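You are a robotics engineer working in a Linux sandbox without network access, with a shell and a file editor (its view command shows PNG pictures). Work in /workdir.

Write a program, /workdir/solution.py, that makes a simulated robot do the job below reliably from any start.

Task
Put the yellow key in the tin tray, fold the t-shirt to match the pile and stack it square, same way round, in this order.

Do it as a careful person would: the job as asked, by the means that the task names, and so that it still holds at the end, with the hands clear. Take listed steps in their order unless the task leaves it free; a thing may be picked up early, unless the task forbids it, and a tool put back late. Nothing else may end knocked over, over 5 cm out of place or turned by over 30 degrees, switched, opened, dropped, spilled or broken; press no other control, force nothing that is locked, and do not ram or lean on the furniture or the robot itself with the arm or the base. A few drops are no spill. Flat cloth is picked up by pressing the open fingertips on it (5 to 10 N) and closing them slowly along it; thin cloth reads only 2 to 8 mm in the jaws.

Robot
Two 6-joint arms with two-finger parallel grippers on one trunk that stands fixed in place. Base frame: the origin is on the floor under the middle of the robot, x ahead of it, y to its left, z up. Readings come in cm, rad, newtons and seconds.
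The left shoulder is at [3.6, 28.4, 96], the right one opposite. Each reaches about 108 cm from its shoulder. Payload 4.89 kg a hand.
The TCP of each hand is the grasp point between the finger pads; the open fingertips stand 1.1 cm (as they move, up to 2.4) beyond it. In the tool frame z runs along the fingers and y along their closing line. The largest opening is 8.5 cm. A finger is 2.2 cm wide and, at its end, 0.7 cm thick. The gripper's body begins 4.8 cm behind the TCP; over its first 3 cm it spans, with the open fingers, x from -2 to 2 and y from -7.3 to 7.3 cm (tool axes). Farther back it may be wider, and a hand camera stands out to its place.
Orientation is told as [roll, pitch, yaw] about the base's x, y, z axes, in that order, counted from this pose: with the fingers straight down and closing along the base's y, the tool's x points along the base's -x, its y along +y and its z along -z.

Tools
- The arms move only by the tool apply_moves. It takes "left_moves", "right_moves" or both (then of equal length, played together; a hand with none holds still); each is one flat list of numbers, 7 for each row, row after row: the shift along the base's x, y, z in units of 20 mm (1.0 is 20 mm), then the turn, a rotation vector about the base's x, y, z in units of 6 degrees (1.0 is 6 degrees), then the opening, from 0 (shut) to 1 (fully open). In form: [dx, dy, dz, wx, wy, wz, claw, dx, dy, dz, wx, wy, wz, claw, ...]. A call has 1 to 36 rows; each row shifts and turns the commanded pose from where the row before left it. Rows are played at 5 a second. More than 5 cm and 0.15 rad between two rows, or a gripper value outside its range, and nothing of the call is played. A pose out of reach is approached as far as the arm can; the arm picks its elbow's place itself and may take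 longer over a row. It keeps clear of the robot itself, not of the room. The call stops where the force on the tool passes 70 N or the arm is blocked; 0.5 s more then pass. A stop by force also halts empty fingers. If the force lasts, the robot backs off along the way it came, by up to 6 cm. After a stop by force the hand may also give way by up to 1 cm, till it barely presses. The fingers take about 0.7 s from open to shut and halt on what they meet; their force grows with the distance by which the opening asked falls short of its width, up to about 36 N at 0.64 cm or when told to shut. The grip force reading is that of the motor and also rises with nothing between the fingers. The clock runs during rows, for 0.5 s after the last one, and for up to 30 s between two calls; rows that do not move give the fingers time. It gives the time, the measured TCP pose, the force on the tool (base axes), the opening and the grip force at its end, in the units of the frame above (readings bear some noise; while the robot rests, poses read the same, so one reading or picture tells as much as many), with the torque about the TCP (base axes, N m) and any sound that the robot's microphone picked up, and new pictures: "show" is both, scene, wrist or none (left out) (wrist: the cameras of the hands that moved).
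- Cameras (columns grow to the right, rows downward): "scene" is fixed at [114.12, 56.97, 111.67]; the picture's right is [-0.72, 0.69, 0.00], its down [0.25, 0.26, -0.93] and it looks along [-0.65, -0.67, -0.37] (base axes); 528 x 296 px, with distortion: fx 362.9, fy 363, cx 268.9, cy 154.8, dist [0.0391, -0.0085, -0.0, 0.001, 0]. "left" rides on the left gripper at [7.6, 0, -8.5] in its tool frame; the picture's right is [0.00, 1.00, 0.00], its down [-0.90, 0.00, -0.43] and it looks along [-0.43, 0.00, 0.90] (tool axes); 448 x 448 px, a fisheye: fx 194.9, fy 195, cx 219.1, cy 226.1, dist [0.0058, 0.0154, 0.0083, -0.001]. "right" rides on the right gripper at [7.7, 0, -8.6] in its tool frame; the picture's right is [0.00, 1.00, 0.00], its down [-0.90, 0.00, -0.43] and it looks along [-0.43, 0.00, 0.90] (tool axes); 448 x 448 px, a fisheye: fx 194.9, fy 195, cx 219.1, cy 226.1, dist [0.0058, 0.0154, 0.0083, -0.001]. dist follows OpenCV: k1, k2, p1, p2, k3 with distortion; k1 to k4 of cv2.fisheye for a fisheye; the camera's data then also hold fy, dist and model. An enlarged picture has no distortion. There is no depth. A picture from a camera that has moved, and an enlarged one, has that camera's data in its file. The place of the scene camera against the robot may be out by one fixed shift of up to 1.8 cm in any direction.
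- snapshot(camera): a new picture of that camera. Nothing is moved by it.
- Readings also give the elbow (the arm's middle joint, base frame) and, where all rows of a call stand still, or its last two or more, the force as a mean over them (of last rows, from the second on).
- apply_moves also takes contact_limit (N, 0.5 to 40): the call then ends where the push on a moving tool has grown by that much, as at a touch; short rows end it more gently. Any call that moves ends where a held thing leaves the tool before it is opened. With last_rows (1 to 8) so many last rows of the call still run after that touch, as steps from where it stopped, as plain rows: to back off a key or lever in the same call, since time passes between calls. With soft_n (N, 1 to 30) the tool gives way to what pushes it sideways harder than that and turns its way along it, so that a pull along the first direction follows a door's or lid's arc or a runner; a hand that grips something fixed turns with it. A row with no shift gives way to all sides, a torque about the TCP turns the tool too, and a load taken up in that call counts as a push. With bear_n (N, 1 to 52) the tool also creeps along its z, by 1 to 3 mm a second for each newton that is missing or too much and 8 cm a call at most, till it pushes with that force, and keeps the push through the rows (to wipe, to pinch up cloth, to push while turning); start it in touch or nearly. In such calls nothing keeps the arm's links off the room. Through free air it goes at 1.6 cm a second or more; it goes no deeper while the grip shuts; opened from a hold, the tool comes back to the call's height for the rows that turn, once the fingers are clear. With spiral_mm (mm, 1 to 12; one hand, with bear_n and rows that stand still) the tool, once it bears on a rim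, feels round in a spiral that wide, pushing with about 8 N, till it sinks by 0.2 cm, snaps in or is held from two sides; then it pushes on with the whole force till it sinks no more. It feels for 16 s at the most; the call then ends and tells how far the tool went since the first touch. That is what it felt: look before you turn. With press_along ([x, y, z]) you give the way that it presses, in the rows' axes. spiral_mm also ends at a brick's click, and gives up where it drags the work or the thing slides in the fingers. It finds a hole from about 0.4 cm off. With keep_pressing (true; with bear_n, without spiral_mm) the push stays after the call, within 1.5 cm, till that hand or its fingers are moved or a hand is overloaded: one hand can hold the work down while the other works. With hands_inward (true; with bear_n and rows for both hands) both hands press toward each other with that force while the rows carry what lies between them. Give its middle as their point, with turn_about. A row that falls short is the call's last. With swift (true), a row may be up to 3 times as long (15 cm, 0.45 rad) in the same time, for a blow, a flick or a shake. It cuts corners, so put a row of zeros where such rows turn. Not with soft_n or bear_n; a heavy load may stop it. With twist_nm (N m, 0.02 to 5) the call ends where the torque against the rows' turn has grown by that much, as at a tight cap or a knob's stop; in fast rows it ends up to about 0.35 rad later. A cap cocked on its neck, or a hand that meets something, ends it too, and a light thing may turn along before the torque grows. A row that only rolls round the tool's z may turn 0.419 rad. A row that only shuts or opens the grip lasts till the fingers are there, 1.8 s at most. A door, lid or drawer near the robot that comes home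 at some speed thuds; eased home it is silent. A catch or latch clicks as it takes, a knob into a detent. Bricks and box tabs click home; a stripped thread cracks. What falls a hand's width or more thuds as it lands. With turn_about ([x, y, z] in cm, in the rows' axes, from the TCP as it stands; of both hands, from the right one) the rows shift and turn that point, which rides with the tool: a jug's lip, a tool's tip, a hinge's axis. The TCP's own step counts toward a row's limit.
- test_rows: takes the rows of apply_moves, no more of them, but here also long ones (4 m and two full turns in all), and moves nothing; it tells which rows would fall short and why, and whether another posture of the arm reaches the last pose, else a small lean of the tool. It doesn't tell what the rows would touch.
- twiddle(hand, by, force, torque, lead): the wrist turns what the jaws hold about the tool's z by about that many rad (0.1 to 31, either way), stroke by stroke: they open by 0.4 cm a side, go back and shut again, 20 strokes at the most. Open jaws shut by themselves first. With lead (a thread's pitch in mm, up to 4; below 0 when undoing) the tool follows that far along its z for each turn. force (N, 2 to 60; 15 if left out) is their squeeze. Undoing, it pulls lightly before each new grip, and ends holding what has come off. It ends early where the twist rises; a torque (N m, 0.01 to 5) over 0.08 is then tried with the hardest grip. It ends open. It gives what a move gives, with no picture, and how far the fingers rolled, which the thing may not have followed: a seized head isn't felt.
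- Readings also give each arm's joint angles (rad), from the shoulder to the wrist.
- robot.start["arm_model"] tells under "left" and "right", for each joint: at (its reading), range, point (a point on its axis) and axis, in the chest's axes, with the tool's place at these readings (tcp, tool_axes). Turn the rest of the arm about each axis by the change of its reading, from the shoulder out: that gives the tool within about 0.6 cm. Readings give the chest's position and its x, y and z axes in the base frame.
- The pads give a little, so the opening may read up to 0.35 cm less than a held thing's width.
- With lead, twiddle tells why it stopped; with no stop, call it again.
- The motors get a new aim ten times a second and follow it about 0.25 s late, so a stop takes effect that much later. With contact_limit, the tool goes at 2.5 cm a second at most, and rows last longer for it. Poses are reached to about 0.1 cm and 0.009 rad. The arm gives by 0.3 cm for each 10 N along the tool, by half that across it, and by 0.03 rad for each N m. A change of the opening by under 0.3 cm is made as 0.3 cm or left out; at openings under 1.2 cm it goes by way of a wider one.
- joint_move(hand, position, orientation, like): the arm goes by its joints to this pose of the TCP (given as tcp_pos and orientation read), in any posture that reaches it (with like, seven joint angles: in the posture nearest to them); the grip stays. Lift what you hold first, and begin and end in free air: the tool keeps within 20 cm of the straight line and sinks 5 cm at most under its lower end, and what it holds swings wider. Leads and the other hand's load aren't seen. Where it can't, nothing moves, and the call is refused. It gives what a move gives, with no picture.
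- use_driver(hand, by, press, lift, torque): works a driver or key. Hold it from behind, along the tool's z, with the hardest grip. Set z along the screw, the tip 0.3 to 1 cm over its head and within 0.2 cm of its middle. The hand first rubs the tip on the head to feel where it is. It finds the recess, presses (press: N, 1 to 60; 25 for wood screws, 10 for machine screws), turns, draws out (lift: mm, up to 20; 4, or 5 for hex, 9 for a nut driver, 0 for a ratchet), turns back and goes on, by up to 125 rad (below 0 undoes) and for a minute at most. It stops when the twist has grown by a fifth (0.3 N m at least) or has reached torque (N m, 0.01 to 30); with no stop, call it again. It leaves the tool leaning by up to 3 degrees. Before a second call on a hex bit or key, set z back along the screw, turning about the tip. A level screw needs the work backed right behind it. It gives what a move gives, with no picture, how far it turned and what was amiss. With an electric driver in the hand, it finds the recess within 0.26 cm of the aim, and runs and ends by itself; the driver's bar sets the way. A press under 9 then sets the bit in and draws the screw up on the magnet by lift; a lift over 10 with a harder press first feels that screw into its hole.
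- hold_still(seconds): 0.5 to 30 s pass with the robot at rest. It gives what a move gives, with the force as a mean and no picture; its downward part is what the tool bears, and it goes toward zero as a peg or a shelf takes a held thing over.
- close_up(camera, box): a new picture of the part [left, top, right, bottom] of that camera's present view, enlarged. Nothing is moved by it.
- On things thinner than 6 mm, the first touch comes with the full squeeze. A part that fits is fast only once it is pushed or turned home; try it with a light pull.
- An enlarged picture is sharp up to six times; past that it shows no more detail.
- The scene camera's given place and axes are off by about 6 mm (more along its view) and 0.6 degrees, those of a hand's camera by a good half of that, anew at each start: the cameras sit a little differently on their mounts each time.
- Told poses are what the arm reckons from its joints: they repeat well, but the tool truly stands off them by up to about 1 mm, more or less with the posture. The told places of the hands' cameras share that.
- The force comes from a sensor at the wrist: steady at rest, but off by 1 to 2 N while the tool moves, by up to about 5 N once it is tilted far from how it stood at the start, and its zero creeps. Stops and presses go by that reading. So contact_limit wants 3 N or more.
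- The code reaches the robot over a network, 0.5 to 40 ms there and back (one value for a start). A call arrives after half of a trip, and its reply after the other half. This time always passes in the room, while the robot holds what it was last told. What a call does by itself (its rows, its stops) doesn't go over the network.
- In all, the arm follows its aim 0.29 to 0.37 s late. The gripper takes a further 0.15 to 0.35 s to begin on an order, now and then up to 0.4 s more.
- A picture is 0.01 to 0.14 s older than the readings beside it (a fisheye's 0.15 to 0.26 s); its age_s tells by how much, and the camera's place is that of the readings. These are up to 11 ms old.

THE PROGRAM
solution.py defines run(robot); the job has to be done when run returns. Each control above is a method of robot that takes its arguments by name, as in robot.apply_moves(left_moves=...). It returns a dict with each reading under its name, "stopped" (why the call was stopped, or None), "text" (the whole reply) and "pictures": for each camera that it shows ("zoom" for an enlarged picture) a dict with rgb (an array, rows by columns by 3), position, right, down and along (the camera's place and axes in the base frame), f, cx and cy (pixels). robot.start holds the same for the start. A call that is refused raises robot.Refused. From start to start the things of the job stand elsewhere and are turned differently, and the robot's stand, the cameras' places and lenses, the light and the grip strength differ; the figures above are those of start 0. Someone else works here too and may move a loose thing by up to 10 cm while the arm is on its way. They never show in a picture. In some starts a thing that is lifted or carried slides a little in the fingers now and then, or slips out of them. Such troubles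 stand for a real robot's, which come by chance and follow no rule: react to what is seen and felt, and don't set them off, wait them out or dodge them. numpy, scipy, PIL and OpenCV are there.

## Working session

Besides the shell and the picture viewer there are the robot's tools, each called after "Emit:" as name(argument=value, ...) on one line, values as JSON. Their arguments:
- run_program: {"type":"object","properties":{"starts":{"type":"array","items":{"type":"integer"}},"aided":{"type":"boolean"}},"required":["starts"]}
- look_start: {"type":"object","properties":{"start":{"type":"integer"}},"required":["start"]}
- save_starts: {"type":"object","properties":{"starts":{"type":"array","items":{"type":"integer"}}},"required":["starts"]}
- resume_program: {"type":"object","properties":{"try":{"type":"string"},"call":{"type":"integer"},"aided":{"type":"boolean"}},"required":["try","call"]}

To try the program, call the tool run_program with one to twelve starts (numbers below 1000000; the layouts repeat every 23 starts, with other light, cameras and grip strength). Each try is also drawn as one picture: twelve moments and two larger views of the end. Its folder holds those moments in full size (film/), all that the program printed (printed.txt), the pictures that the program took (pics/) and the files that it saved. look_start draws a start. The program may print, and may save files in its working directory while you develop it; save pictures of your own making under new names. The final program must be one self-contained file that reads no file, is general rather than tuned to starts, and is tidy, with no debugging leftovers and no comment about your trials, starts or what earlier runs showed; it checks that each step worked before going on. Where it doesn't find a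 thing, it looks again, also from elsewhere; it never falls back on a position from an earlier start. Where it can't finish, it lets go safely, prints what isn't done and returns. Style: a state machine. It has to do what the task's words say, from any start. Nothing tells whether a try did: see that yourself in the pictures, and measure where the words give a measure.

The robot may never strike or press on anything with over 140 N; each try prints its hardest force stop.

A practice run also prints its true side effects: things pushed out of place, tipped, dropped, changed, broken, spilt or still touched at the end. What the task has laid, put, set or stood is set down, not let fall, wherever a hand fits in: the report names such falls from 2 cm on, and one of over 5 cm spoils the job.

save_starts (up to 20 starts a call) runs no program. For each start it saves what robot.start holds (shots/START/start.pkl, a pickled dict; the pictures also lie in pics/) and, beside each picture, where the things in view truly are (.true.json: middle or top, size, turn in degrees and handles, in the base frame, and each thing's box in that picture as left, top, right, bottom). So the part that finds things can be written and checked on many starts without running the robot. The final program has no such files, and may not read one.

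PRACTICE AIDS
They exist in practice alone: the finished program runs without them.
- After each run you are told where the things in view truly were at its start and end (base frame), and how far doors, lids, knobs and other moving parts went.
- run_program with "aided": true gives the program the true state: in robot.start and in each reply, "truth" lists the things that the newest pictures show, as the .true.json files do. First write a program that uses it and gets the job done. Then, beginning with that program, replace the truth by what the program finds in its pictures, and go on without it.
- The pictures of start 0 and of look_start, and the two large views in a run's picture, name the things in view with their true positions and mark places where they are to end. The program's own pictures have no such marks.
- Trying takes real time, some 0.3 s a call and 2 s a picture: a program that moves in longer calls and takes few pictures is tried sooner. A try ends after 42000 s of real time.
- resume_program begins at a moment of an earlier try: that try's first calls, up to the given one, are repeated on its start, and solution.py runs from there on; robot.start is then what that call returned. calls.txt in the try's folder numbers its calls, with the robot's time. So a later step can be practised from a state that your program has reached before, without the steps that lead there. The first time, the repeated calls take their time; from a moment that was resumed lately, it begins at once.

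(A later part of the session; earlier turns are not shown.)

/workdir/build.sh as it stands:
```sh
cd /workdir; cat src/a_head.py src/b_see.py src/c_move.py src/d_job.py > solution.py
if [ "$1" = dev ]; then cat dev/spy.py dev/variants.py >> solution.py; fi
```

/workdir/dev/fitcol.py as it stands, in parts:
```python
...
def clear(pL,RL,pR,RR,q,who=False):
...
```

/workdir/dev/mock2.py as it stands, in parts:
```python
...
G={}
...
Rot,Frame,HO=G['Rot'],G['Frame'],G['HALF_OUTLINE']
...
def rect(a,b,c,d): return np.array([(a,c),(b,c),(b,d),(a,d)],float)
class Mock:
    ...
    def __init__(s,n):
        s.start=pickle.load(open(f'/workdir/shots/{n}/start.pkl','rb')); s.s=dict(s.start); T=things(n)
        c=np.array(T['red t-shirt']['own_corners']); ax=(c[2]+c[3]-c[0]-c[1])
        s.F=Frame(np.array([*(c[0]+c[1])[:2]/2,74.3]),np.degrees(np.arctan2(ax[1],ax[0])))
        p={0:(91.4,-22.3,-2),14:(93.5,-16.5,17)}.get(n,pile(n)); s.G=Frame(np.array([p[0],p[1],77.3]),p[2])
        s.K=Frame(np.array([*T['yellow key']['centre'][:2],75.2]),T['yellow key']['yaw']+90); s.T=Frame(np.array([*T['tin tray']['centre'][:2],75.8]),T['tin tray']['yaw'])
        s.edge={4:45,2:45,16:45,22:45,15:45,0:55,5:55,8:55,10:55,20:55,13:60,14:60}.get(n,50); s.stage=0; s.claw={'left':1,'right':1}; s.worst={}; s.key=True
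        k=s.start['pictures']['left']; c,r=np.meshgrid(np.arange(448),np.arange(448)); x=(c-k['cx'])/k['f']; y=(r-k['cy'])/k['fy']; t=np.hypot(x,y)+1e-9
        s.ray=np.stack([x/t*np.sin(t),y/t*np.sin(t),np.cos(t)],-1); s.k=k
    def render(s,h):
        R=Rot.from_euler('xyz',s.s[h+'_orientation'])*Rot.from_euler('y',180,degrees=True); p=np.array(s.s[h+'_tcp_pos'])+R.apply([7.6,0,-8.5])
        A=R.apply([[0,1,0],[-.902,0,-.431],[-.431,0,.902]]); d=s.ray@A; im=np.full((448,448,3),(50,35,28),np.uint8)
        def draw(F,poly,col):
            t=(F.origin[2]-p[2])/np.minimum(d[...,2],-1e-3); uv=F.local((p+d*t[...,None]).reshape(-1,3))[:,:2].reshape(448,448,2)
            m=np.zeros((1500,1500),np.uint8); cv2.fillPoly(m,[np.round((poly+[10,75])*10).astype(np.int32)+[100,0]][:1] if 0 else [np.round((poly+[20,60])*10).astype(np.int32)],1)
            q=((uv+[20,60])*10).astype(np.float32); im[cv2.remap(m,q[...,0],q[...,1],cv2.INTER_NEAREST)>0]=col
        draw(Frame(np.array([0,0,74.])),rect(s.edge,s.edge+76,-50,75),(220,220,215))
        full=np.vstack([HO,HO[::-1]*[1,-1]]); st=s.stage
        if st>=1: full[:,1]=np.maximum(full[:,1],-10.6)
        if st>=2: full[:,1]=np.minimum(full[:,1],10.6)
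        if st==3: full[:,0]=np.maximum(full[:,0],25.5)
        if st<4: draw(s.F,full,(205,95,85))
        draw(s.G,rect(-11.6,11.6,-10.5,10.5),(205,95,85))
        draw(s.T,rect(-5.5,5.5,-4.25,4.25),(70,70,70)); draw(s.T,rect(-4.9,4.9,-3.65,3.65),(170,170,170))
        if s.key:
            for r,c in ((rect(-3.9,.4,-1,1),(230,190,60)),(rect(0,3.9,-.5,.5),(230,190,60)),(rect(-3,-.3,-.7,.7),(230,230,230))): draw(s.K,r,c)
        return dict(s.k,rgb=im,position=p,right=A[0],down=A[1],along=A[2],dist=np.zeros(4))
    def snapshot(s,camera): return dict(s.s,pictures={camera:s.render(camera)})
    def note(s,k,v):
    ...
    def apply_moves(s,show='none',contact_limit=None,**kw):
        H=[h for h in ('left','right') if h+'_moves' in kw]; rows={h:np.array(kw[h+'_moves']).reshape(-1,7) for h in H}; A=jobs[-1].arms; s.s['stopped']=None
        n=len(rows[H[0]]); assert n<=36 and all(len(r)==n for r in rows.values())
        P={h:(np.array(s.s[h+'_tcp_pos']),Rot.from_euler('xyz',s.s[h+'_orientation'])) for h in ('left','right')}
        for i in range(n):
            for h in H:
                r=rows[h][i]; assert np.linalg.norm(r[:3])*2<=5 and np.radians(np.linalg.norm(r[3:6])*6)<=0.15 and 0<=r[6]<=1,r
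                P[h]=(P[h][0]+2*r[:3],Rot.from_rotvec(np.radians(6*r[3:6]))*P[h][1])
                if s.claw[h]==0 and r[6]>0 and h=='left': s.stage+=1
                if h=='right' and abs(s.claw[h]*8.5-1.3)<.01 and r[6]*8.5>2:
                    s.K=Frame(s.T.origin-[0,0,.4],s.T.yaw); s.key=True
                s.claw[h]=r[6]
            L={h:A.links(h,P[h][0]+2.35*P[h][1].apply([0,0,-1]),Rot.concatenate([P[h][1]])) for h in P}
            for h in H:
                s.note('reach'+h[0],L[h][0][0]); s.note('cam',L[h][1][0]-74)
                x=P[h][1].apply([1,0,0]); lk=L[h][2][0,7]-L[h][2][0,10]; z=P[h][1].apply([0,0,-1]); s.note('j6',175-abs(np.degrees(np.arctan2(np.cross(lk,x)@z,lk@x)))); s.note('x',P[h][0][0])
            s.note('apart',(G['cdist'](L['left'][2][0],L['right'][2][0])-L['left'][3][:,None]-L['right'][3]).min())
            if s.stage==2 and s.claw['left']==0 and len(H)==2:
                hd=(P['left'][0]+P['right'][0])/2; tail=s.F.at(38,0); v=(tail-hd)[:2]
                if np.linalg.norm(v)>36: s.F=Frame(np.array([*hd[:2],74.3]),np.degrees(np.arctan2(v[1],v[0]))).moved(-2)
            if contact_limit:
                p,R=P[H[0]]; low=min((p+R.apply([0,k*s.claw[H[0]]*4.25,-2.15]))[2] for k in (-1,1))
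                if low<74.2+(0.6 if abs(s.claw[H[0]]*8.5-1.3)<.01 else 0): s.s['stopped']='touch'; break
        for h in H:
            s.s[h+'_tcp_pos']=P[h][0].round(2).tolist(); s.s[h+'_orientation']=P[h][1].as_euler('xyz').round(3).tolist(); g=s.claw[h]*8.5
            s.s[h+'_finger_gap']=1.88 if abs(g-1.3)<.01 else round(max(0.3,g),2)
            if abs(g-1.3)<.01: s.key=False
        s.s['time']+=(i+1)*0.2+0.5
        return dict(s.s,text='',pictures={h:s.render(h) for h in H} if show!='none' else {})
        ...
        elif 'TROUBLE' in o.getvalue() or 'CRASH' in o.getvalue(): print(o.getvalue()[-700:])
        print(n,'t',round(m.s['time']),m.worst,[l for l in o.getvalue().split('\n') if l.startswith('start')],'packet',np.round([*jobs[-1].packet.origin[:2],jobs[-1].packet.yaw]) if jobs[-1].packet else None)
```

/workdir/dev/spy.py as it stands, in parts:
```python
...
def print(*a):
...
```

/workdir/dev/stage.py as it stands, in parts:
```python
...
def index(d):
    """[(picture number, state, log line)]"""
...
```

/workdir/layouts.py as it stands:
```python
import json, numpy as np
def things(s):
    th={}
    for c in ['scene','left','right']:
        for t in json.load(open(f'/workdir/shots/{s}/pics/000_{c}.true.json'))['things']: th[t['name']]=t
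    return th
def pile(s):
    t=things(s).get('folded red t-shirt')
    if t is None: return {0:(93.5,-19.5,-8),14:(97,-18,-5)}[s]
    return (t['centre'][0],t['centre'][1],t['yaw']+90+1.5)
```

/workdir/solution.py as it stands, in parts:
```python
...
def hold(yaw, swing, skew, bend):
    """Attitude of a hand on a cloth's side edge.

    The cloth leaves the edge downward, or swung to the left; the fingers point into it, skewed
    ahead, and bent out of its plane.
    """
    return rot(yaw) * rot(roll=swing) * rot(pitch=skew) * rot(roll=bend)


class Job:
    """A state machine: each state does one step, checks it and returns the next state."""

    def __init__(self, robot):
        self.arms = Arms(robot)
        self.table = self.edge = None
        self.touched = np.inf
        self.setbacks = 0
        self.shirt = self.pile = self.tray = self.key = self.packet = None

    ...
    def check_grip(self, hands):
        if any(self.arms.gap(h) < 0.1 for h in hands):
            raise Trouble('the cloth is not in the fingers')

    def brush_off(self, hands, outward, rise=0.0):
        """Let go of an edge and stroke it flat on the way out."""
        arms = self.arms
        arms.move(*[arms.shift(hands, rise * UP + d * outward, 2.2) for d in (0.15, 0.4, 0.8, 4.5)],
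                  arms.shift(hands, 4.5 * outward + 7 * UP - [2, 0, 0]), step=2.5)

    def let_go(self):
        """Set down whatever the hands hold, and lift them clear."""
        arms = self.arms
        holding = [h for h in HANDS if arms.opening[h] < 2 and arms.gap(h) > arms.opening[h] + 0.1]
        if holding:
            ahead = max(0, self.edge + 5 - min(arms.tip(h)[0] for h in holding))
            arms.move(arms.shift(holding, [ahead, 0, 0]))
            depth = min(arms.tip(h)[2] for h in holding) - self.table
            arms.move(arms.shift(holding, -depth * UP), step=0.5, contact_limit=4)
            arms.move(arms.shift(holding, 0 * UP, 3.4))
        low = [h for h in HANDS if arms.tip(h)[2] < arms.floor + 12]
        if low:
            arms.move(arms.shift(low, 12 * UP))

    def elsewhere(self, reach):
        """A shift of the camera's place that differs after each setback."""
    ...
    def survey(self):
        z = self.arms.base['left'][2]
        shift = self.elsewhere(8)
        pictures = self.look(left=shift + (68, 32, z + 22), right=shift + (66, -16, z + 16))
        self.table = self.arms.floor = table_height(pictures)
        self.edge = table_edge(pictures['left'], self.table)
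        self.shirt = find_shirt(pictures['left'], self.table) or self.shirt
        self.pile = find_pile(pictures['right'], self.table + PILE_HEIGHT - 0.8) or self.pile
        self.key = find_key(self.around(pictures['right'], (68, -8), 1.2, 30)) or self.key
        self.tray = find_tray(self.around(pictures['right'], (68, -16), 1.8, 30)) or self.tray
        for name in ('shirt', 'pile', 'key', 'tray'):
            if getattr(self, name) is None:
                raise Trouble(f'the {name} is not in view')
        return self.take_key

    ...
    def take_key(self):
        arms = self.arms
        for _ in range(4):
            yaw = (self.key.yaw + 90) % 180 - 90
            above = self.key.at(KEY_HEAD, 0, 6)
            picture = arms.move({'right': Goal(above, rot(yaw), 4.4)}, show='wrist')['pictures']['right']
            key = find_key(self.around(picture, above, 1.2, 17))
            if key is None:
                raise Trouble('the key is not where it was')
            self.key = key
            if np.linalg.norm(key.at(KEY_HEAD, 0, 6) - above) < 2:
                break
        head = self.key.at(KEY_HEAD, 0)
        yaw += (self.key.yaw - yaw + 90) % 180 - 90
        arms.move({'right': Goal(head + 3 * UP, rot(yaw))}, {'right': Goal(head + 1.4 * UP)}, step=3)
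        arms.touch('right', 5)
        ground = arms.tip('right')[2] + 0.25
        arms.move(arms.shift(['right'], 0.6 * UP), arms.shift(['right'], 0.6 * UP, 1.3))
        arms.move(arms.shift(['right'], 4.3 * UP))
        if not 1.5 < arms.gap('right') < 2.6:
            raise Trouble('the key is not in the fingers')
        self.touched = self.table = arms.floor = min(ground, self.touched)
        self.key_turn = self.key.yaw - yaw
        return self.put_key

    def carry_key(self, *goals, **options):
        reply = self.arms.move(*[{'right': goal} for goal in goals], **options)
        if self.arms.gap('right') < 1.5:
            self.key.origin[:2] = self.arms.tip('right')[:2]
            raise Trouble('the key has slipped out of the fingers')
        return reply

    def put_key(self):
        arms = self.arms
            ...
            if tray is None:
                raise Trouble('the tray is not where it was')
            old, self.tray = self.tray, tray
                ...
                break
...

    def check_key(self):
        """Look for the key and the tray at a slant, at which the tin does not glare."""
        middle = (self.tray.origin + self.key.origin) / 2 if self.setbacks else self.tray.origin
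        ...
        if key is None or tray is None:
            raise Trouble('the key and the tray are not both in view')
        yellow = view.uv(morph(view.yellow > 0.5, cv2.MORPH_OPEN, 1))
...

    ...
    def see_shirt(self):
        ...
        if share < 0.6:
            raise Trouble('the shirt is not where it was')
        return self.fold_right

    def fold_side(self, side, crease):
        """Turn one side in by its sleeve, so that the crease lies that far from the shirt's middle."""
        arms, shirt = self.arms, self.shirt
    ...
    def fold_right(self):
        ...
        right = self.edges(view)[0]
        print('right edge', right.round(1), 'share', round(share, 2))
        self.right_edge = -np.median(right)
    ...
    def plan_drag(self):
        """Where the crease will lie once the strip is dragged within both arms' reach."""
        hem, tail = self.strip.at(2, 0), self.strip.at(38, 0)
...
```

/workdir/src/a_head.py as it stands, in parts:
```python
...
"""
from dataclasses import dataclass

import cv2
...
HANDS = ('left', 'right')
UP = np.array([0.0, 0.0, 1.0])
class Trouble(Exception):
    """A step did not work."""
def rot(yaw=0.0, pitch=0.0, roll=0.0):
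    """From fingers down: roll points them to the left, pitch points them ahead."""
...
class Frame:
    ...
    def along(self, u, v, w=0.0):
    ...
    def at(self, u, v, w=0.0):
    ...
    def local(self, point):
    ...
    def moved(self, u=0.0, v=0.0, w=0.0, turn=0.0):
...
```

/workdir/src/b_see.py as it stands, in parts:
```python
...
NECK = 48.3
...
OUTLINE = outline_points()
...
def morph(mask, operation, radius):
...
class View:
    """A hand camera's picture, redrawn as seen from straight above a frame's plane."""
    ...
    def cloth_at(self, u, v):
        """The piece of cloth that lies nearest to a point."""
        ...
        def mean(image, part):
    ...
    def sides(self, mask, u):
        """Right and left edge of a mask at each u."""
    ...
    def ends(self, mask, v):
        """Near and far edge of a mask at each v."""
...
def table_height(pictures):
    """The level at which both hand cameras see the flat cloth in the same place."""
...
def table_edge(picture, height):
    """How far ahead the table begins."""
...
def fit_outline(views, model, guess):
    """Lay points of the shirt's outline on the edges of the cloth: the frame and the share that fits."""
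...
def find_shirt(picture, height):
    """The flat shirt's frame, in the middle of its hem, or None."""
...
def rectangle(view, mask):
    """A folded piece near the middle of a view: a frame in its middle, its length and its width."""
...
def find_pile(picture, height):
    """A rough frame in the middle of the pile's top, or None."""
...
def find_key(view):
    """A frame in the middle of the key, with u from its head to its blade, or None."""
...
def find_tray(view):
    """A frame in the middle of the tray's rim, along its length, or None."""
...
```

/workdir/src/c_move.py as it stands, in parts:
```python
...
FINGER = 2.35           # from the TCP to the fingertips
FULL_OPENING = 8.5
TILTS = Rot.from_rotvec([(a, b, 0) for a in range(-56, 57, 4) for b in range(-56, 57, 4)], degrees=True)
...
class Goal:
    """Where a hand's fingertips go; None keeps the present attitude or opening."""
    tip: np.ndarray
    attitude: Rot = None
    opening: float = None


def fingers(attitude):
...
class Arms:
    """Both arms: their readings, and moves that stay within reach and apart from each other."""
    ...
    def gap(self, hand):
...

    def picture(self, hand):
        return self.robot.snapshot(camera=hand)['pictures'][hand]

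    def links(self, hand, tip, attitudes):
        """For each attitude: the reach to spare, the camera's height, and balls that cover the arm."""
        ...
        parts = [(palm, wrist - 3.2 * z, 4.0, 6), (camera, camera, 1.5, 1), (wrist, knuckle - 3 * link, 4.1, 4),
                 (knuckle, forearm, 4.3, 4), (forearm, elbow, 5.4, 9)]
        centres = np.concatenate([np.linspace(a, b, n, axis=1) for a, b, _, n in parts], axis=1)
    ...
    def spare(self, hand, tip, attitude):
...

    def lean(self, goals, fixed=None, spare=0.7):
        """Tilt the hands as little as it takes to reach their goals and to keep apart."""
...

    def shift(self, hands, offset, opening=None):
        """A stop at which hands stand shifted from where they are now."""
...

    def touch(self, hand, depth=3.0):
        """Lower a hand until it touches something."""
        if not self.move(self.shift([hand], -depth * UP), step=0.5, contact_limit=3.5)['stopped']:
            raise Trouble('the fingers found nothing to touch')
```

```bash
cd /workdir; cp -r src /tmp/src_011; python3 - <<'E'
p='src/c_move.py'; s=open(p).read()
s=s.replace("(forearm, elbow, 5.4, 9)]","(forearm, forearm + 0.2 * (elbow - forearm), 5.4, 2),\n                 (forearm + 0.35 * (elbow - forearm), elbow, 7.8, 6)]")
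a=s.index("    def lean("); b=s.index("    def shift(")
s=s[:a]+'''    def lean(self, goals, margin=1.5):
        """Tilt the hands as little as it takes to reach their goals and to keep apart."""
        options = {}
        for hand, goal in goals.items():
            attitudes = TILTS * goal.attitude
            reach, camera, centres, radii = self.links(hand, goal.tip + goal.onward, attitudes)
            cost = (np.degrees(TILTS.magnitude()) ** 2 + 1e4 * np.maximum(0, 0.7 - reach)
                    + 3e3 * np.maximum(0, self.floor + 3 - camera))
            keep = np.argsort(cost)[np.r_[:30, 30:330:6]]
            options[hand] = attitudes[keep], cost[keep], centres[keep]
        best = dict.fromkeys(goals, 0)
        if len(goals) == 2:
            (_, cost_l, balls_l), (_, cost_r, balls_r) = options['left'], options['right']
            apart = cdist(np.vstack(balls_l), np.vstack(balls_r)).reshape(len(cost_l), len(radii), len(cost_r), -1)
            apart = ((apart - radii).min(3) - radii[:, None]).min(1)
            cost = cost_l[:, None] + cost_r + 3e3 * np.maximum(0, margin - apart)
            best = dict(zip(HANDS, np.unravel_index(cost.argmin(), cost.shape)))
        return {h: replace(goal, attitude=options[h][0][int(best[h])]) for h, goal in goals.items()}

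    def level(self, hand, tip, yaw):
        """The attitudes that reach a point with both fingertips at one height, the plainest first."""
        turn, pitch = np.mgrid[-30:31:5, -38:39:2].reshape(2, -1)
        attitudes = Rot.from_euler('yz', np.c_[-pitch, yaw + turn], degrees=True)
        reach = self.links(hand, tip, attitudes)[0]
        return [attitudes[int(k)] for k in np.argsort(2 * turn ** 2 + pitch ** 2) if reach[k] > 0.6]

    def rows(self, stops, step):
        """The rows that lead through stops, each a goal for one or both hands."""
        state = {h: Goal(self.tip(h), self.attitude(h), self.opening[h]) for h in stops[0]}
        rows = {h: [] for h in state}
        for stop in stops:
            legs = {}
            for hand, goal in stop.items():
                old = state[hand]
                new = state[hand] = Goal(goal.tip, old.attitude if goal.attitude is None else goal.attitude,
                                         old.opening if goal.opening is None else goal.opening)
                shift = new.tip - old.tip - FINGER * (fingers(new.attitude) - fingers(old.attitude))
                legs[hand] = shift, (new.attitude * old.attitude.inv()).as_rotvec(degrees=True), old.opening, new.opening
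            count = int(np.ceil(max(max(np.linalg.norm(shift) / step, np.linalg.norm(turn) / 8.3, 1)
                                    for shift, turn, _, _ in legs.values())))
            for hand, (shift, turn, first, last) in legs.items():
                rows[hand] += [[*shift / count / 2, *turn / count / 6, opening / FULL_OPENING]
                               for opening in np.linspace(first, last, count + 1)[1:]]
        return {h: np.array(rows[h]) for h in rows}

    def move(self, *stops, step=4.8, **options):
        """Go through stops in rows of up to step cm. Before a picture the arms get time to settle."""
        rows = self.rows(stops + stops[-1:] * 3 * ('show' in options), step)
        for first in range(0, max(map(len, rows.values())), 36):
            batch = {h: rows[h][first:first + 36] for h in rows}
            reply = self.robot.apply_moves(**{h + '_moves': batch[h].ravel().tolist() for h in batch}, **options)
            self.now.update(reply)
            self.opening.update({h: batch[h][-1, 6] * FULL_OPENING for h in batch})
            if reply['stopped']:
                break
        if 'contact_limit' not in options and any(np.linalg.norm(self.tip(h) - stops[-1][h].tip) > 3 for h in rows):
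            raise Trouble('a hand did not get where it was sent')
        return reply

    def travel(self, *stops, **options):
        """Move with the hands tilted as needed, the farther apart if the robot finds the way too tight."""
        for margin in (1.5, 3.5, 6.0):
            leaning = [self.lean(stop, margin) for stop in stops]
            rows = self.rows(leaning, 12)
            if len(rows) == 1 or 'other arm' not in self.robot.test_rows(
                    **{h + '_moves': rows[h][:36].ravel().tolist() for h in rows})['text']:
                break
        return self.move(*leaning, **options)

'''+s[b:]
s=s.replace('''    """Where a hand's fingertips go; None keeps the present attitude or opening."""
    tip: np.ndarray
    attitude: Rot = None
    opening: float = None
''','''    """Where a hand's fingertips go. None keeps the attitude or opening; onward is reach to keep in hand."""
    tip: np.ndarray
    attitude: Rot = None
    opening: float = None
    onward: np.ndarray = 0.0
''')
s=s.replace('''    def picture(self, hand):
        return self.robot.snapshot(camera=hand)['pictures'][hand]

''','')
s=s.replace('''    def touch(self, hand, depth=3.0):
        """Lower a hand until it touches something."""
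        if not self.move(self.shift([hand], -depth * UP), step=0.5, contact_limit=3.5)['stopped']:
            raise Trouble('the fingers found nothing to touch')
''','''    def touch(self, hand, depth=3.0):
        """Lower a hand until it touches something; the height of its lower fingertip."""
        if not self.move(self.shift([hand], -depth * UP), step=0.5, contact_limit=3.5)['stopped']:
            raise Trouble('the fingers found nothing to touch')
        across, jaws = np.abs(self.attitude(hand).as_matrix()[2, :2])
        return self.tip(hand)[2] - 1.1 * across - (self.gap(hand) / 2 + 0.7) * jaws
''')
open(p,'w').write(s)
p='src/a_head.py'; s=open(p).read()
s=s.replace("from dataclasses import dataclass\n","from dataclasses import dataclass, replace\n")
open(p,'w').write(s)
E
cat > src/d_job.py <<'E'


# ---------------------------------------------------------------- the job

PINCH = 3.6             # opening from which flat cloth is pinched
SCOOP = 5.0             # opening from which a folded edge is taken
KEY_HEAD = -1.9         # from the middle of the key to the middle of its head
HALF_WIDTH = 10.5       # of a folded shirt
PILE_HEIGHT = 4.1
SLEEVE_SPOTS = [(37.3, 26), (38, 24.8), (35.5, 25), (38.5, 23.5), (33.5, 23.8), (37, 22.3)]
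HAND_CORNERS = np.array([(a * x, b * y, z) for x, y, z in ((1.1, 2.5, 0), (1.1, 2.7, 2), (1.1, 2.9, 3.7), (1.4, 4.4, 5), (2, 4.9, 7))
                         for a in (-1, 0, 1) for b in (-1, 1)])
P = dict(du=1.5, late=3, arc=0.27, slack=-0.7, hem_in=1.3, hem_side=2.2, land=2.2, hem_left=1.2, hem_far=0.8, alpha=25, advance=0.8,
         beta=35, lift=8, brush=0.0, gamma=55, corner=1.5, end=-1.2, drop=1.6, force_short=None, far=20.0)


def hold(yaw, swing, skew, bend):
    """Attitude of a hand on a cloth's side edge.

    The cloth leaves the edge downward, or swung to the left; the fingers point into it, skewed
    ahead, and bent out of its plane.
    """
    return rot(yaw) * rot(roll=swing) * rot(pitch=skew) * rot(roll=bend)


class Job:
    """A state machine: each state does one step, checks it and returns the next state."""

    def __init__(self, robot):
        self.arms = Arms(robot)
        self.setbacks = self.misses = self.drags = 0
        self.table = self.edge = None
        self.touched = np.inf
        self.shirt = self.pile = self.tray = self.key = self.packet = None

    # ---- shared moves

    def look(self, **places):
        """Hold hand cameras over places and take their pictures; after a miss, from elsewhere."""
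        turn = 2.4 * self.misses
        aside = (self.misses > 0) * np.array([-5 * np.cos(turn), 7 * np.sin(turn), 0])
        goals = {h: Goal(place + aside + [9.5, 0, -9.4], rot(pitch=10), FULL_OPENING) for h, place in places.items()}
        return self.arms.travel(goals, show='wrist')['pictures']

    def around(self, picture, point, height, reach):
        frame = Frame(np.array([point[0], point[1], self.table + height]))
        return View(picture, frame, (-reach, reach), (-reach, reach))

    def park(self, hand):
        self.arms.move({hand: Goal(np.array([56, 48 if hand == 'left' else -32, self.table + 24]), rot())})

    def pinch(self, hands, inward):
        """Press the open fingertips on the cloth and shut them along it; the inner finger stays put."""
        arms = self.arms
        if max(arms.touch(h, 4) for h in hands) > self.table + 1.1:
            raise Trouble('something is in the way of the fingers')
        slide = inward * PINCH / 2
        stops = [arms.shift(hands, -0.24 * UP)]
        stops += [arms.shift(hands, (0.07 * t - 0.24) * UP + (t - 0.2) * slide, PINCH * (1 - t)) for t in (0.25, 0.5, 0.75, 1)]
        stops += [arms.shift(hands, -0.17 * UP + slide)] * 3
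        arms.move(*stops)
        self.check_grip(hands)

    def scoop(self, edges, yaw, skew):
        """Take a folded right edge at these points: one finger slides in under it, the other presses on it."""
        arms, hands = self.arms, list(edges)
        goals = arms.lean({h: Goal(edges[h] + rot(yaw).apply([0, 2, 0]), hold(yaw, 90, skew[h], P['alpha'] - 90)) for h in hands})
        jaws = {h: goals[h].attitude.apply([0, 1, 0]) for h in hands}
        inward = {h: (jaws[h] - jaws[h][2] * UP) / np.hypot(*jaws[h][:2]) for h in hands}
        spots = {h: edges[h] - 0.9 * inward[h] + SCOOP / 2 * jaws[h] for h in hands}
        for hand in hands:
            arms.move({hand: Goal(spots[hand] + 9 * UP, goals[hand].attitude, SCOOP)})
        arms.move({h: Goal(spots[h] + 1.6 * UP) for h in hands}, step=4)
        for hand in hands:
            arms.touch(hand, 4)
        advance = P['advance'] + 0.7 * min(self.misses, 2)
        arms.move(*[{h: Goal(arms.tip(h) - (0.15 + t * max(0, SCOOP / 2 * jaws[h][2] - 0.45)) * UP + t * advance * inward[h],
                             None, SCOOP * (1 - t)) for h in hands} for t in (0, 0.25, 0.5, 0.75, 1, 1, 1)])

    def check_grip(self, hands, thickness=0.1):
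        if any(self.arms.gap(h) < thickness for h in hands):
            raise Trouble('the cloth is not in the fingers')

    def brush_off(self, hands, outward, rise=0.0):
        """Let go of an edge and stroke it flat on the way out."""
        arms = self.arms
        arms.move(*[arms.shift(hands, rise * UP + d * outward, 2.2) for d in (0.15, 0.4, 0.8, 4.5)],
                  arms.shift(hands, 4.5 * outward + 7 * UP - [2, 0, 0]), step=2.5)

    def let_go(self):
        """Set down whatever the hands hold, and lift them clear."""
        arms = self.arms
        holding = [h for h in HANDS if arms.opening[h] < 2 and arms.gap(h) > arms.opening[h] + 0.1]
        if holding:
            ahead = max(0, self.edge + 5 - min(arms.tip(h)[0] for h in holding))
            if ahead:
                arms.move(arms.shift(holding, [ahead, 0, 0]))
            depth = min(arms.tip(h)[2] for h in holding) - self.table - 1.5
            if depth > 0.5:
                arms.move(arms.shift(holding, -depth * UP), step=1, contact_limit=4)
            arms.move(arms.shift(holding, 0 * UP, 3.4))
        low = [h for h in HANDS if arms.tip(h)[2] < arms.floor + 12]
        if low:
            arms.move(arms.shift(low, 12 * UP - [2, 0, 0]))

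    # ---- the key

    def survey(self):
        z = self.arms.base['left'][2]
        pictures = self.look(left=np.array([68, 32, z + 22]), right=np.array([66, -16, z + 16]))
        self.table = self.arms.floor = table_height(pictures)
        self.edge = table_edge(pictures['left'], self.table)
        self.shirt = find_shirt(pictures['left'], self.table) or self.shirt
        self.pile = find_pile(pictures['right'], self.table + PILE_HEIGHT - 0.8) or self.pile
        self.key = find_key(self.around(pictures['right'], (68, -8), 1.2, 30)) or self.key
        self.tray = find_tray(self.around(pictures['right'], (68, -16), 1.8, 30)) or self.tray
        for name in ('shirt', 'pile', 'key', 'tray'):
            if getattr(self, name) is None:
                raise Trouble(f'the {name} is not in view')
        return self.take_key

    def take_key(self):
        arms = self.arms
        for _ in range(4):
            yaw = (self.key.yaw + 90) % 180 - 90
            above = self.key.at(KEY_HEAD, 0, 6)
            picture = arms.move({'right': Goal(above, rot(yaw), 4.4)}, show='wrist')['pictures']['right']
            key = find_key(self.around(picture, above, 1.2, 17))
            if key is None:
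                raise Trouble('the key is not where it was')
            self.key = key
            if np.linalg.norm(key.at(KEY_HEAD, 0, 6) - above) < 2:
                break
        head = self.key.at(KEY_HEAD, 0)
        yaw += (self.key.yaw - yaw + 90) % 180 - 90
        arms.move({'right': Goal(head + 3 * UP, rot(yaw))}, {'right': Goal(head + 1.4 * UP)}, step=3)
        ground = arms.touch('right', 5) + 0.25
        arms.move(arms.shift(['right'], 0.6 * UP), arms.shift(['right'], 0.6 * UP, 1.3))
        arms.move(arms.shift(['right'], 4.3 * UP))
        if not 1.5 < arms.gap('right') < 2.6:
            raise Trouble('the key is not in the fingers')
        self.touched = self.table = arms.floor = min(ground, self.touched)
        self.key_turn = self.key.yaw - yaw
        return self.put_key

    def carry_key(self, *goals, **options):
        reply = self.arms.move(*[{'right': goal} for goal in goals], **options)
        if self.arms.gap('right') < 1.5:
            raise Trouble('the key has slipped out of the fingers')
        return reply

    def put_key(self):
        arms = self.arms
        for _ in range(4):
            yaw = np.degrees(arms.attitude('right').as_euler('xyz')[2])
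            yaw = min((self.tray.yaw + k for k in (-180, 0, 180) if abs(self.tray.yaw + k) < 115), key=lambda a: abs(a - yaw))
            above = Frame(np.array([*self.tray.origin[:2], self.table]), yaw).at(5.5, 0, 4.8)
            picture = self.carry_key(Goal(above, rot(yaw)), show='wrist')['pictures']['right']
            tray = find_tray(self.around(picture, self.tray.origin, 1.8, 19))
            if tray is None:
                raise Trouble('the tray is not where it was')
            old, self.tray = self.tray, tray
            if np.linalg.norm((tray.origin - old.origin)[:2]) < 2:
                break
        yaw += (self.tray.yaw - yaw + 90) % 180 - 90
        spot = Frame(self.tray.origin, yaw + self.key_turn).at(KEY_HEAD, 0)
        self.carry_key(Goal(spot + 3 * UP, rot(yaw)), Goal(spot + 0.6 * UP), step=3)
        arms.touch('right')
        arms.move(arms.shift(['right'], 0 * UP, 3.4), arms.shift(['right'], 6 * UP))
        self.key = self.tray
        return self.check_key

    def check_key(self):
        """Look for the key and the tray at a slant, at which the tin does not glare."""
        middle = (self.tray.origin + self.key.origin) / 2
        picture = self.look(right=middle + [-13, 0, 25])['right']
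        key, tray = find_key(self.around(picture, middle, 1.3, 27)), find_tray(self.around(picture, middle, 1.8, 27))
        self.key, self.tray = key or self.key, tray or self.tray
        if key is None or tray is None:
            raise Trouble('the key and the tray are not both in view')
        inside = np.all(np.abs(tray.local(key.at(np.array([-3.5, 3.5]), 0))[:, :2]) < [5.6, 4.3])
        return self.see_shirt if inside else self.take_key

    # ---- the sides

    def shirt_view(self, part):
        """Look at the shirt from above and place it anew by that part of its outline."""
        x, y, _ = self.shirt.at(17, 0)
        picture = self.look(left=np.array([min(x, 82), y, self.table + 40]))['left']
        view = View(picture, self.shirt.moved(w=self.table + 0.5 - self.shirt.origin[2]), (-12, 62), (-38, 38))
        shirt, share = fit_outline([view], OUTLINE[part], self.shirt)
        print('share', round(share, 2))
        if share < 0.5:
            self.shirt = find_shirt(picture, self.table) or self.shirt
            raise Trouble('the shirt is not where it was')
        self.shirt = shirt.moved(w=self.table - shirt.origin[2])
        return view

    def edges(self, view, us):
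        """The right and left edge of the cloth at these places along the shirt, from its middle line."""
        return [self.shirt.local(view.frame.at(us, v))[:, 1] for v in view.sides(view.cloth_at(25, 0), us)]

    def see_shirt(self):
        self.park('right')
        self.shirt_view(OUTLINE[:, 0] >= 0)
        return self.fold_right

    def sleeve_grip(self, side):
        """A spot on a sleeve, and an attitude in which the left hand gets there clear of the pile."""
        for u, v in np.roll(SLEEVE_SPOTS, -self.misses, axis=0):
            spot = self.shirt.at(u, side * v)
            for attitude in self.arms.level('left', spot, self.shirt.yaw):
                corners = spot + attitude.apply(HAND_CORNERS)
                beside = np.any(np.abs(self.pile.local(corners)[:, :2]) > [12.6, 11.6], axis=1)
                if np.all(beside | (corners[:, 2] > self.table + PILE_HEIGHT)):
                    return spot, attitude
        raise Trouble('a sleeve is out of reach')

    def fold_side(self, side, crease):
        """Turn one side in by its sleeve, so that the crease lies that far from the shirt's middle."""
        arms, shirt = self.arms, self.shirt
        inward = shirt.along(0, -side)
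        spot, attitude = self.sleeve_grip(side)
        print('spot', shirt.local(spot).round(1), attitude.as_euler('xyz', degrees=True).round())
        arms.move({'left': Goal(spot + 8 * UP, attitude, PINCH)}, {'left': Goal(spot + 1.8 * UP)})
        self.pinch(['left'], inward)
        start = arms.tip('left')
        turn = attitude.as_euler('xyz', degrees=True)[2] - shirt.yaw
        way = 2 * (side * shirt.local(spot)[1] - PINCH / 2 - crease + P['slack'])
        end = start + way * inward
        end[2] = self.table + (1.7 if side < 0 else 2.1)
        stops = []
        for angle in np.linspace(0, np.pi, 9)[1:]:
            part = (1 - np.cos(angle)) / 2
            tip = start + (end - start) * part + shirt.along(P['du'] * part ** P['late'], 0, P['arc'] * way * np.sin(angle))
            stops.append({'left': Goal(tip, rot(shirt.yaw + turn * (1 - part), 0, side * 42 * part), onward=4.5 * part * inward)})
        arms.travel(*stops, step=4)
        self.check_grip(['left'])
        self.brush_off(['left'], inward, 0.4)

    def fold_right(self):
        self.fold_side(-1, HALF_WIDTH)
        return self.see_half

    def see_half(self):
        right, _ = self.edges(self.shirt_view(OUTLINE[:, 1] > -7), np.array([3.0, 12, 22, 32, 38, 42]))
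        print('right edge', right.round(1))
        self.right_edge = -np.median(right)
        return self.fold_right if right[4] < -24 else self.fold_left

    def fold_left(self):
        self.fold_side(1, np.clip(2 * HALF_WIDTH - self.right_edge, HALF_WIDTH - 0.7, HALF_WIDTH + 0.7))
        return self.see_strip

    def see_strip(self):
        view = self.shirt_view(np.abs(OUTLINE[:, 1]) < 7)
        right, left = self.edges(view, np.array([3.0, 12, 22, 32, 38, 42]))
        print('edges', right.round(1), left.round(1))
        if left[4] > 24:
            return self.fold_left
        strip = view.cloth_at(25, 0)
        us = np.linspace(4, 42, 20)
        right, left = view.sides(strip, us)
        slope, offset = np.polyfit(us, (right + left) / 2, 1)
        self.apart = min(np.mean((left - right)[:2]) / 2, 11.3) - P['hem_side']
        vs = offset + self.apart * np.array([1, -1])
        hem = view.ends(strip, vs)[0]
        self.strip = view.frame.moved(hem.mean(), offset, -0.5, np.degrees(np.arctan(slope)))
        self.hem_spots = {h: view.frame.at(u + P['hem_in'], v, -0.5) for h, u, v in zip(HANDS, hem, vs)}
        return self.fold_hem

    # ---- the hem

    def plan_drag(self):
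        """Where the crease will lie once the strip is dragged within both arms' reach."""
        hem, tail = self.strip.at(2, 0), self.strip.at(38, 0)
        goal = np.array([max(31, self.edge - 18.5), 0, self.table])
        goal[1] = min(tail[1], hem[1] + (goal[0] - hem[0]) * np.tan(np.radians(self.strip.yaw)))
        for point in np.linspace(hem, goal, 12):
            tail = point + 36 * (tail - point) / np.linalg.norm(tail - point)
        return Frame(goal, np.degrees(np.arctan2(tail[1] - goal[1], tail[0] - goal[0]))).moved(21)

    def on_hem(self, frame, u, w, pitch, onward=0.0):
        return {h: Goal(frame.at(u, side * self.apart, w), rot(frame.yaw, pitch) * rot(-90 * side), onward=frame.along(onward, 0))
                for h, side in zip(HANDS, (1, -1))}

    def hem_arc(self, crease, angles):
        for angle in angles:
            radius = 20.2 - 2.2 * np.sin(np.radians(angle))
            yield self.on_hem(crease, radius * np.cos(np.radians(angle)), P['land'] + (radius - P['land']) * np.sin(np.radians(angle)),
                              np.interp(angle, [0, 160], [-25, 20]), np.interp(angle, [0, 90], [4.5, 0]))

    def fold_hem(self):
        arms, strip, spots = self.arms, self.strip, self.hem_spots
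        crease = self.plan_drag()
        attitudes = {h: arms.level(h, spots[h], strip.yaw + turn)[:1] for h, turn in zip(HANDS, (-90, 90))}
        if not all(attitudes.values()):
            raise Trouble('the hem is out of reach')
        arms.move(*[{h: Goal(spots[h] + strip.along(0, side * v, w), attitudes[h][0], PINCH) for h, side in zip(HANDS, (1, -1))}
                    for v, w in ((4, 11), (0, 6), (0, 1.5))])
        self.pinch(HANDS, strip.along(1, 0))
        lifted = {h: Goal(spots[h] + strip.along(1, 0, 3), attitudes[h][0]) for h in HANDS}
        pictures = arms.travel(lifted, self.on_hem(crease, -21, 6, 20), *self.hem_arc(crease, (135, 110, 85)), step=4, show='wrist')['pictures']
        self.check_grip(HANDS)
        views = [View(pictures[h], crease.moved(w=0.4), (8, 40), (-20, 20)) for h in HANDS]
        pieces = [view.cloth_at(15, 0) for view in views]
        far = np.median([view.ends(piece, np.linspace(-7, 7, 9))[1] for view, piece in zip(views, pieces)])
        us = np.linspace(11, far - 4, 8)
        middle = (views[0].sides(pieces[0], us)[1] + views[1].sides(pieces[1], us)[0]) / 2
        collar, share = fit_outline(views, OUTLINE[(np.abs(OUTLINE[:, 1]) < 9.5) & (OUTLINE[:, 0] > 40)], crease.moved(far - 48.8, middle.mean()))
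        neck = crease.local(collar.at(NECK, 0))[0] if share > 0.7 else far - 0.4
        turn = np.clip(np.degrees(np.arctan(np.polyfit(us, middle, 1)[0])), -6, 6)
        print('far', round(far, 1), 'middle', middle[[0, -1]].round(1), 'neck', round(neck, 1), 'share', round(share, 2))
        crease = crease.moved(neck, middle[-1], turn=turn).moved(P['hem_far'] - 23.5)
        arms.travel(*self.hem_arc(crease.moved(0, P['hem_left']), (60, 40, 20, 0)), step=4)
        self.brush_off(HANDS, crease.along(1, 0), P['brush'])
        self.packet = crease.moved(11.6)
        return self.see_packet

    # ---- the pile

    def see_packet(self):
        self.pile.origin[2] = self.table + PILE_HEIGHT - 0.8
        pictures = self.look(left=self.packet.at(-2, 0, 30), right=self.pile.at(-4, 0, 30))
        for _ in range(2):
            view = View(pictures['right'], self.pile, (-22, 22), (-22, 22))
            self.pile, *self.pile_size = rectangle(view, view.cloth_at(0, 0))
            view = View(pictures['left'], self.packet.moved(w=0.8), (-22, 22), (-22, 22))
            self.packet, *self.size = rectangle(view, view.cloth_at(0, 0))
            self.packet.origin[2] = self.table
        print('packet', self.packet, np.round(self.size, 1), 'pile', self.pile, np.round(self.pile_size, 1))
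        if self.size[0] > 30 or self.size[1] > 28:
            raise Trouble('the shirt is not folded to the size of the pile')
        us = np.array([P['corner'], P['far']]) - self.size[0] / 2
        vs = view.sides(view.cloth_at(0, 0), np.maximum(us, 2.5 - self.size[0] / 2))[0]
        self.edge_spots = {h: view.frame.at(u, v, -0.8) for h, u, v in zip(HANDS, us, vs)}
        return self.stack

    def stack(self):
        arms, packet, pile = self.arms, self.packet, self.pile.moved(w=0.8)
        skew = {'left': P['beta'], 'right': 0}
        half = self.size[1] / 2
        self.scoop(self.edge_spots, packet.yaw, skew)
        self.check_grip(['left'], 0.25)
        self.check_grip(['right'], 0.55)
        held = {h: packet.local(arms.tip(h)) for h in HANDS}
        edge = np.mean([held[h][1] for h in HANDS])
        hang = half - edge

        def both(frame, v, w, swing=0, bend=0, onward=0.0):
            return {h: Goal(frame.at(held[h][0], v, w), hold(frame.yaw, swing, skew[h], bend), onward=frame.along(0, onward)) for h in HANDS}

        def reaches(v):
            goal = arms.lean({'left': both(pile, v, hang + 2)['left']})['left']
            return arms.spare('left', goal.tip, goal.attitude) > 0.3

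        start = next((v for v in np.arange(-half - 1.5, 0, 0.5) if reaches(v)), None)
        if start is None:
            raise Trouble('the pile is out of reach')
        start = P['force_short'] or start
        end = max(0, start + half - 0.5) - edge + P['end']
        print('held', np.round(list(held.values()), 1).tolist(), 'half', round(half, 1), 'start', round(start, 1), 'end', round(end, 1))
        arms.travel(*[both(packet, edge + P['lift'] * part, w, swing, bend) for part, w, swing, bend in
                      ((0.1, 4, 75, -52), (0.45, 11, 45, -30), (0.85, 19, 20, -12), (1, hang + 8, 0, 0))], step=3)
        self.check_grip(HANDS)
        arms.travel(*[both(pile, start + v, hang + 3.8) for v in (28, 20, 13, 6)], *[both(pile, start, hang + 2)] * 3, step=3)
        g = P['gamma']
        arms.travel(*[both(pile, start + (end - start) * part, P['drop'] + (hang - P['drop']) * height, swing, bend, 4.5 * part ** 3)
                      for part, height, swing, bend in
                      ((0.06, 0.94, 0, 0), (0.33, 0.72, -12, 2), (0.6, 0.47, -30, g - 45), (0.84, 0.2, -60, g - 22), (1, 0, -90, g))], step=2.5)
        self.brush_off(HANDS, pile.along(0, 1), 0.1)
        self.park('left')
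        return self.see_stack

    def see_stack(self):
        picture = self.look(right=self.pile.at(-4, 0, 30))['right']
        view = View(picture, self.pile.moved(w=2.8), (-22, 22), (-22, 22))
        cloth = view.cloth_at(0, 0)
        motif = morph(cloth, cv2.MORPH_ERODE, 3) & view.pale
        if motif.sum() * view.cell ** 2 < 5:
            raise Trouble('the shirt does not lie front up')
        self.offset = view.uv(motif)[:, 1].mean()
        uv = view.uv(cloth)
        print('offset', round(self.offset, 1), 'outline', np.percentile(uv, [0.5, 99.5], axis=0).T.round(1).tolist())
        return self.square if self.offset > 2 and self.drags < 2 else None

    def square(self):
        """Draw the shirt to the right by the middle of its edge."""
        arms, pile = self.arms, self.pile.moved(w=0.8)
        self.drags += 1
        edge = self.offset - self.size[1] / 2
        self.scoop({'right': pile.at(0, edge + 0.3)}, pile.yaw, {'right': 0})
        self.check_grip(['right'], 0.3)
        arms.move(arms.shift(['right'], pile.along(0, -1.5, 1)), arms.shift(['right'], pile.along(0, -self.offset - 0.5, 1)), step=1.5)
        self.brush_off(['right'], pile.along(0, -1))
        return self.see_stack


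def run(robot):
    job = Job(robot)
    again = {job.take_key: job.check_key, job.put_key: job.check_key, job.fold_right: job.see_half, job.fold_left: job.see_strip,
             job.fold_hem: job.see_strip, job.stack: job.see_packet, job.square: job.see_stack}
    state, failed = job.survey, None
    for _ in range(45):
        print('STATE', state.__name__, job.arms.now['time'])
        try:
            done, state = state, state()
            if done == failed:
                job.misses = 0
        except (Trouble, robot.Refused) as trouble:
            print('TROUBLE', trouble)
            job.misses += 1
            job.let_go()
            failed, state = state, again.get(state, state) if job.misses < 4 else None
        if state is None:
            return
E
python3 - <<'E'
p='/workdir/dev/mock2.py'; s=open(p).read()
s=s.replace("    def snapshot(","    def test_rows(s,**kw): return dict(text='every row is in reach')\n    def snapshot(")
s=s.replace("        draw(s.T,rect(-5.5","        if st>=4: draw(s.G.moved(w=2),rect(-6,0,-3,3)+[0,s.off],(230,230,230))\n        draw(s.T,rect(-5.5")
s=s.replace("s.key=True\n        k=","s.key=True; s.off=3; s.path=[]\n        k=")
s=s.replace("if low<74.2+(","if low<74.2+4*(s.stage>=4)+(")
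s=s.replace("                s.claw[h]=r[6]\n","                if s.stage>=4 and len(H)==1 and h=='right' and r[6]==0: s.off=0\n                s.claw[h]=r[6]\n")
s=s.replace("round(max(0.3,g),2)","round(max(0.7,g),2)")
s=s.replace("            s.note('apart'","            s.path.append((s.s['time'],dict(P)))\n            s.note('apart'")
s=s.replace("[l for l in o.getvalue().split('\\n') if l.startswith('start')]","[l[l.find('start'):] if l[0]=='h' else l[5:] for l in o.getvalue().split('\\n') if l.startswith(('held','spot'))]")
open(p,'w').write(s)
E
sed -i 's/^VARIANTS = .*/VARIANTS = {} and {_K[s]: v for s, v in {/' dev/variants.py; sh build.sh dev; (python3 dev/mock2.py q 0 1 2 3 4 5 6 7 8 9 10 11 > /tmp/m1 2>&1 &  python3 dev/mock2.py q 12 13 14 15 16 17 18 19 20 21 22 > /tmp/m2 2>&1; wait); cat /tmp/m1 /tmp/m2 | sed "s/'//g; s/  */ /g" | cut -c1-330
```

```text
0 t 108 {reachl: (0.0, 35), cam: (2.4, 25), j6: (85.1, 48), x: (35.5, 56), reachr: (0.7, 63), apart: (1.1, 87)} [[ 37.3 -26. 0. ] [ -0. -38. -11.], [37.3 26. 0. ] [0. 0. 4.], start -12.0 end 6.9] packet [71. 21. 4.]
1 t 107 {reachl: (0.3, 27), cam: (4.7, 25), j6: (75.2, 9), x: (30.8, 56), reachr: (0.7, 81), apart: (1.3, 86)} [[ 38.5 -23.5 0. ] [ 0. -28. -31.], [37.3 26. 0. ] [ 0. -2. -1.], start -11.9 end 6.8] packet [67. 21. 0.]
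2 t 107 {reachl: (0.9, 56), cam: (9.5, 75), j6: (57.7, 48), x: (30.4, 56), reachr: (0.7, 77), apart: (2.5, 86)} [[ 37.3 -26. 0. ] [ 0. 0. -6.], [37.3 26. 0. ] [ 0. 0. -6.], start -12.0 end 6.9] packet [66. 31. 1.]
3 t 105 {reachl: (1.1, 28), cam: (7.3, 59), j6: (36.7, 54), x: (30.9, 54), reachr: (0.7, 61), apart: (2.0, 54)} [[ 37.3 -26. 0. ] [ 0. 0. -3.], [37.3 26. 0. ] [ 0. 0. -3.], start -12.0 end 6.9] packet [67. 40. 0.]
4 t 108 {reachl: (0.2, 22), cam: (8.9, 41), j6: (70.3, 48), x: (30.4, 56), reachr: (0.8, 87), apart: (3.2, 87)} [[ 37.3 -26. 0. ] [ 0. -6. -7.], [37.3 26. 0. ] [ 0. 0. -7.], start -12.0 end 6.9] packet [66. 20. 1.]
5 t 109 {reachl: (0.3, 22), cam: (6.2, 62), j6: (48.6, 49), x: (36.2, 57), reachr: (0.4, 55), apart: (2.5, 57)} [[ 37.3 -26. 0. ] [ -0. -4. -11.], [37.3 26. 0. ] [ 0. -20. -6.], start -12.0 end 7.0] packet [72. 38. 2.]
6 t 108 {reachl: (0.9, 21), cam: (8.5, 63), j6: (56.8, 47), x: (31.0, 56), reachr: (0.7, 80), apart: (1.0, 86)} [[ 37.3 -26. 0. ] [ 0. 0. -6.], [37.3 26. 0. ] [ 0. 0. -6.], start -12.0 end 6.9] packet [67. 33. 1.]
7 t 107 {reachl: (0.1, 35), cam: (7.6, 25), j6: (69.6, 48), x: (30.9, 56), reachr: (0.7, 81), apart: (1.5, 86)} [[ 37.3 -26. 0. ] [ 0. -14. -7.], [37.3 26. 0. ] [ 0. 0. -2.], start -12.0 end 6.9] packet [67. 28. 0.]
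8 t 108 {reachl: (0.2, 35), cam: (5.5, 27), j6: (58.8, 57), x: (36.0, 57), reachr: (0.0, 55), apart: (3.5, 57)} [[ 37.3 -26. 0. ] [ 0. -20. -4.], [37.3 26. 0. ] [ 0. -16. 1.], start -12.0 end 7.0] packet [72. 34. 1.]
9 t 108 {reachl: (0.6, 21), cam: (8.4, 60), j6: (58.4, 55), x: (30.9, 55), reachr: (0.8, 80), apart: (2.7, 55)} [[ 37.3 -26. 0. ] [ 0. -4. 1.], [37.3 26. 0. ] [0. 0. 1.], start -12.0 end 6.8] packet [67. 33. 1.]
10 t 108 {reachl: (0.2, 22), cam: (7.2, 26), j6: (76.6, 49), x: (36.0, 57), reachr: (0.7, 63), apart: (1.8, 86)} [[ 37.3 -26. 0. ] [ 0. -16. -4.], [37.3 26. 0. ] [0. 0. 1.], start -12.0 end 6.9] packet [72. 25. 1.]
11 t 108 {reachl: (0.5, 27), cam: (8.0, 25), j6: (68.3, 9), x: (30.9, 56), reachr: (0.7, 80), apart: (2.3, 56)} [[ 37.3 -26. 0. ] [ 0. -12. -2.], [37.3 26. 0. ] [ 0. 0. -2.], start -12.0 end 6.9] packet [67. 28. 0.]
12 t 109 {reachl: (0.3, 22), cam: (6.7, 64), j6: (54.1, 57), x: (30.8, 57), reachr: (0.7, 91), apart: (1.0, 88)} [[ 37.3 -26. 0. ] [ 0. -2. 0.], [37.3 26. 0. ] [0. 0. 0.], start -11.9 end 6.9] packet [67. 35. -0.]
13 t 110 {reachl: (0.5, 82), cam: (3.8, 39), j6: (58.3, 49), x: (40.6, 57), reachr: (0.7, 64), apart: (1.3, 88)} [[ 37.3 -26. 0. ] [ -0. -26. -14.], [37.3 26. 0. ] [ 0. -32. -9.], start -8.4 end 8.5] packet [76. 24. 3.]
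14 t 109 {reachl: (0.3, 21), cam: (3.6, 61), j6: (58.5, 48), x: (41.1, 56), reachr: (-0.6, 105), apart: (0.6, 88)} [[ 37.3 -26. 0. ] [ 0. -22. -12.], [37.3 26. 0. ] [ -0. -28. -2.], start -12.0 end 7.1] packet [77. 34. 1.]
15 t 107 {reachl: (-0.2, 21), cam: (8.7, 40), j6: (76.3, 47), x: (30.4, 55), reachr: (0.8, 62), apart: (3.8, 89)} [[ 37.3 -26. 0. ] [-0. -4. 1.], [37.3 26. 0. ] [0. 0. 2.], start -12.0 end 6.9] packet [66. 25. 2.]
16 t 107 {reachl: (0.0, 21), cam: (9.1, 25), j6: (80.3, 47), x: (30.3, 55), reachr: (1.1, 62), apart: (1.5, 86)} [[ 37.3 -26. 0. ] [-0. -6. 1.], [37.3 26. 0. ] [0. 0. 1.], start -12.0 end 7.0] packet [66. 21. 1.]
17 t 108 {reachl: (0.5, 21), cam: (6.0, 25), j6: (75.8, 47), x: (30.9, 55), reachr: (0.7, 80), apart: (0.6, 86)} [[ 37.3 -26. 0. ] [ 0. -22. -4.], [37.3 26. 0. ] [ 0. 0. -4.], start -6.0 end 10.9] packet [66. 19. 1.]
18 t 107 {reachl: (0.3, 19), cam: (6.4, 23), j6: (88.3, 46), x: (30.6, 54), reachr: (0.7, 79), apart: (1.5, 85)} [[ 37.3 -26. 0. ] [ -0. -20. 4.], [37.3 26. 0. ] [0. 0. 4.], start -9.5 end 7.5] packet [66. 17. 4.]
19 t 107 {reachl: (0.2, 20), cam: (8.4, 26), j6: (63.9, 47), x: (31.0, 55), reachr: (0.7, 80), apart: (1.4, 86)} [[ 37.3 -26. 0. ] [ 0. -10. -8.], [37.3 26. 0. ] [ 0. -4. -8.], start -12.0 end 6.8] packet [66. 25. 2.]
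20 t 110 {reachl: (0.3, 28), cam: (2.8, 26), j6: (72.7, 2), x: (34.6, 57), reachr: (0.7, 79), apart: (3.7, 77)} [[ 37.3 -26. 0. ] [ 0. -36. 5.], [37.3 26. 0. ] [ 0. 0. 10.], start -12.0 end 7.0] packet [71. 23. 10.]
21 t 108 {reachl: (0.2, 21), cam: (9.5, 76), j6: (76.1, 48), x: (30.8, 56), reachr: (0.7, 64), apart: (1.1, 86)} [[ 37.3 -26. 0. ] [ 0. -4. 0.], [37.3 26. 0. ] [0. 0. 0.], start -12.0 end 6.9] packet [67. 23. 0.]
22 t 109 {reachl: (0.2, 22), cam: (7.2, 25), j6: (80.9, 13), x: (30.0, 56), reachr: (0.7, 81), apart: (1.1, 87)} [[ 37.3 -26. 0. ] [ 0. -16. 5.], [37.3 26. 0. ] [0. 0. 5.], start -11.9 end 6.9] packet [66. 22. 5.]
```

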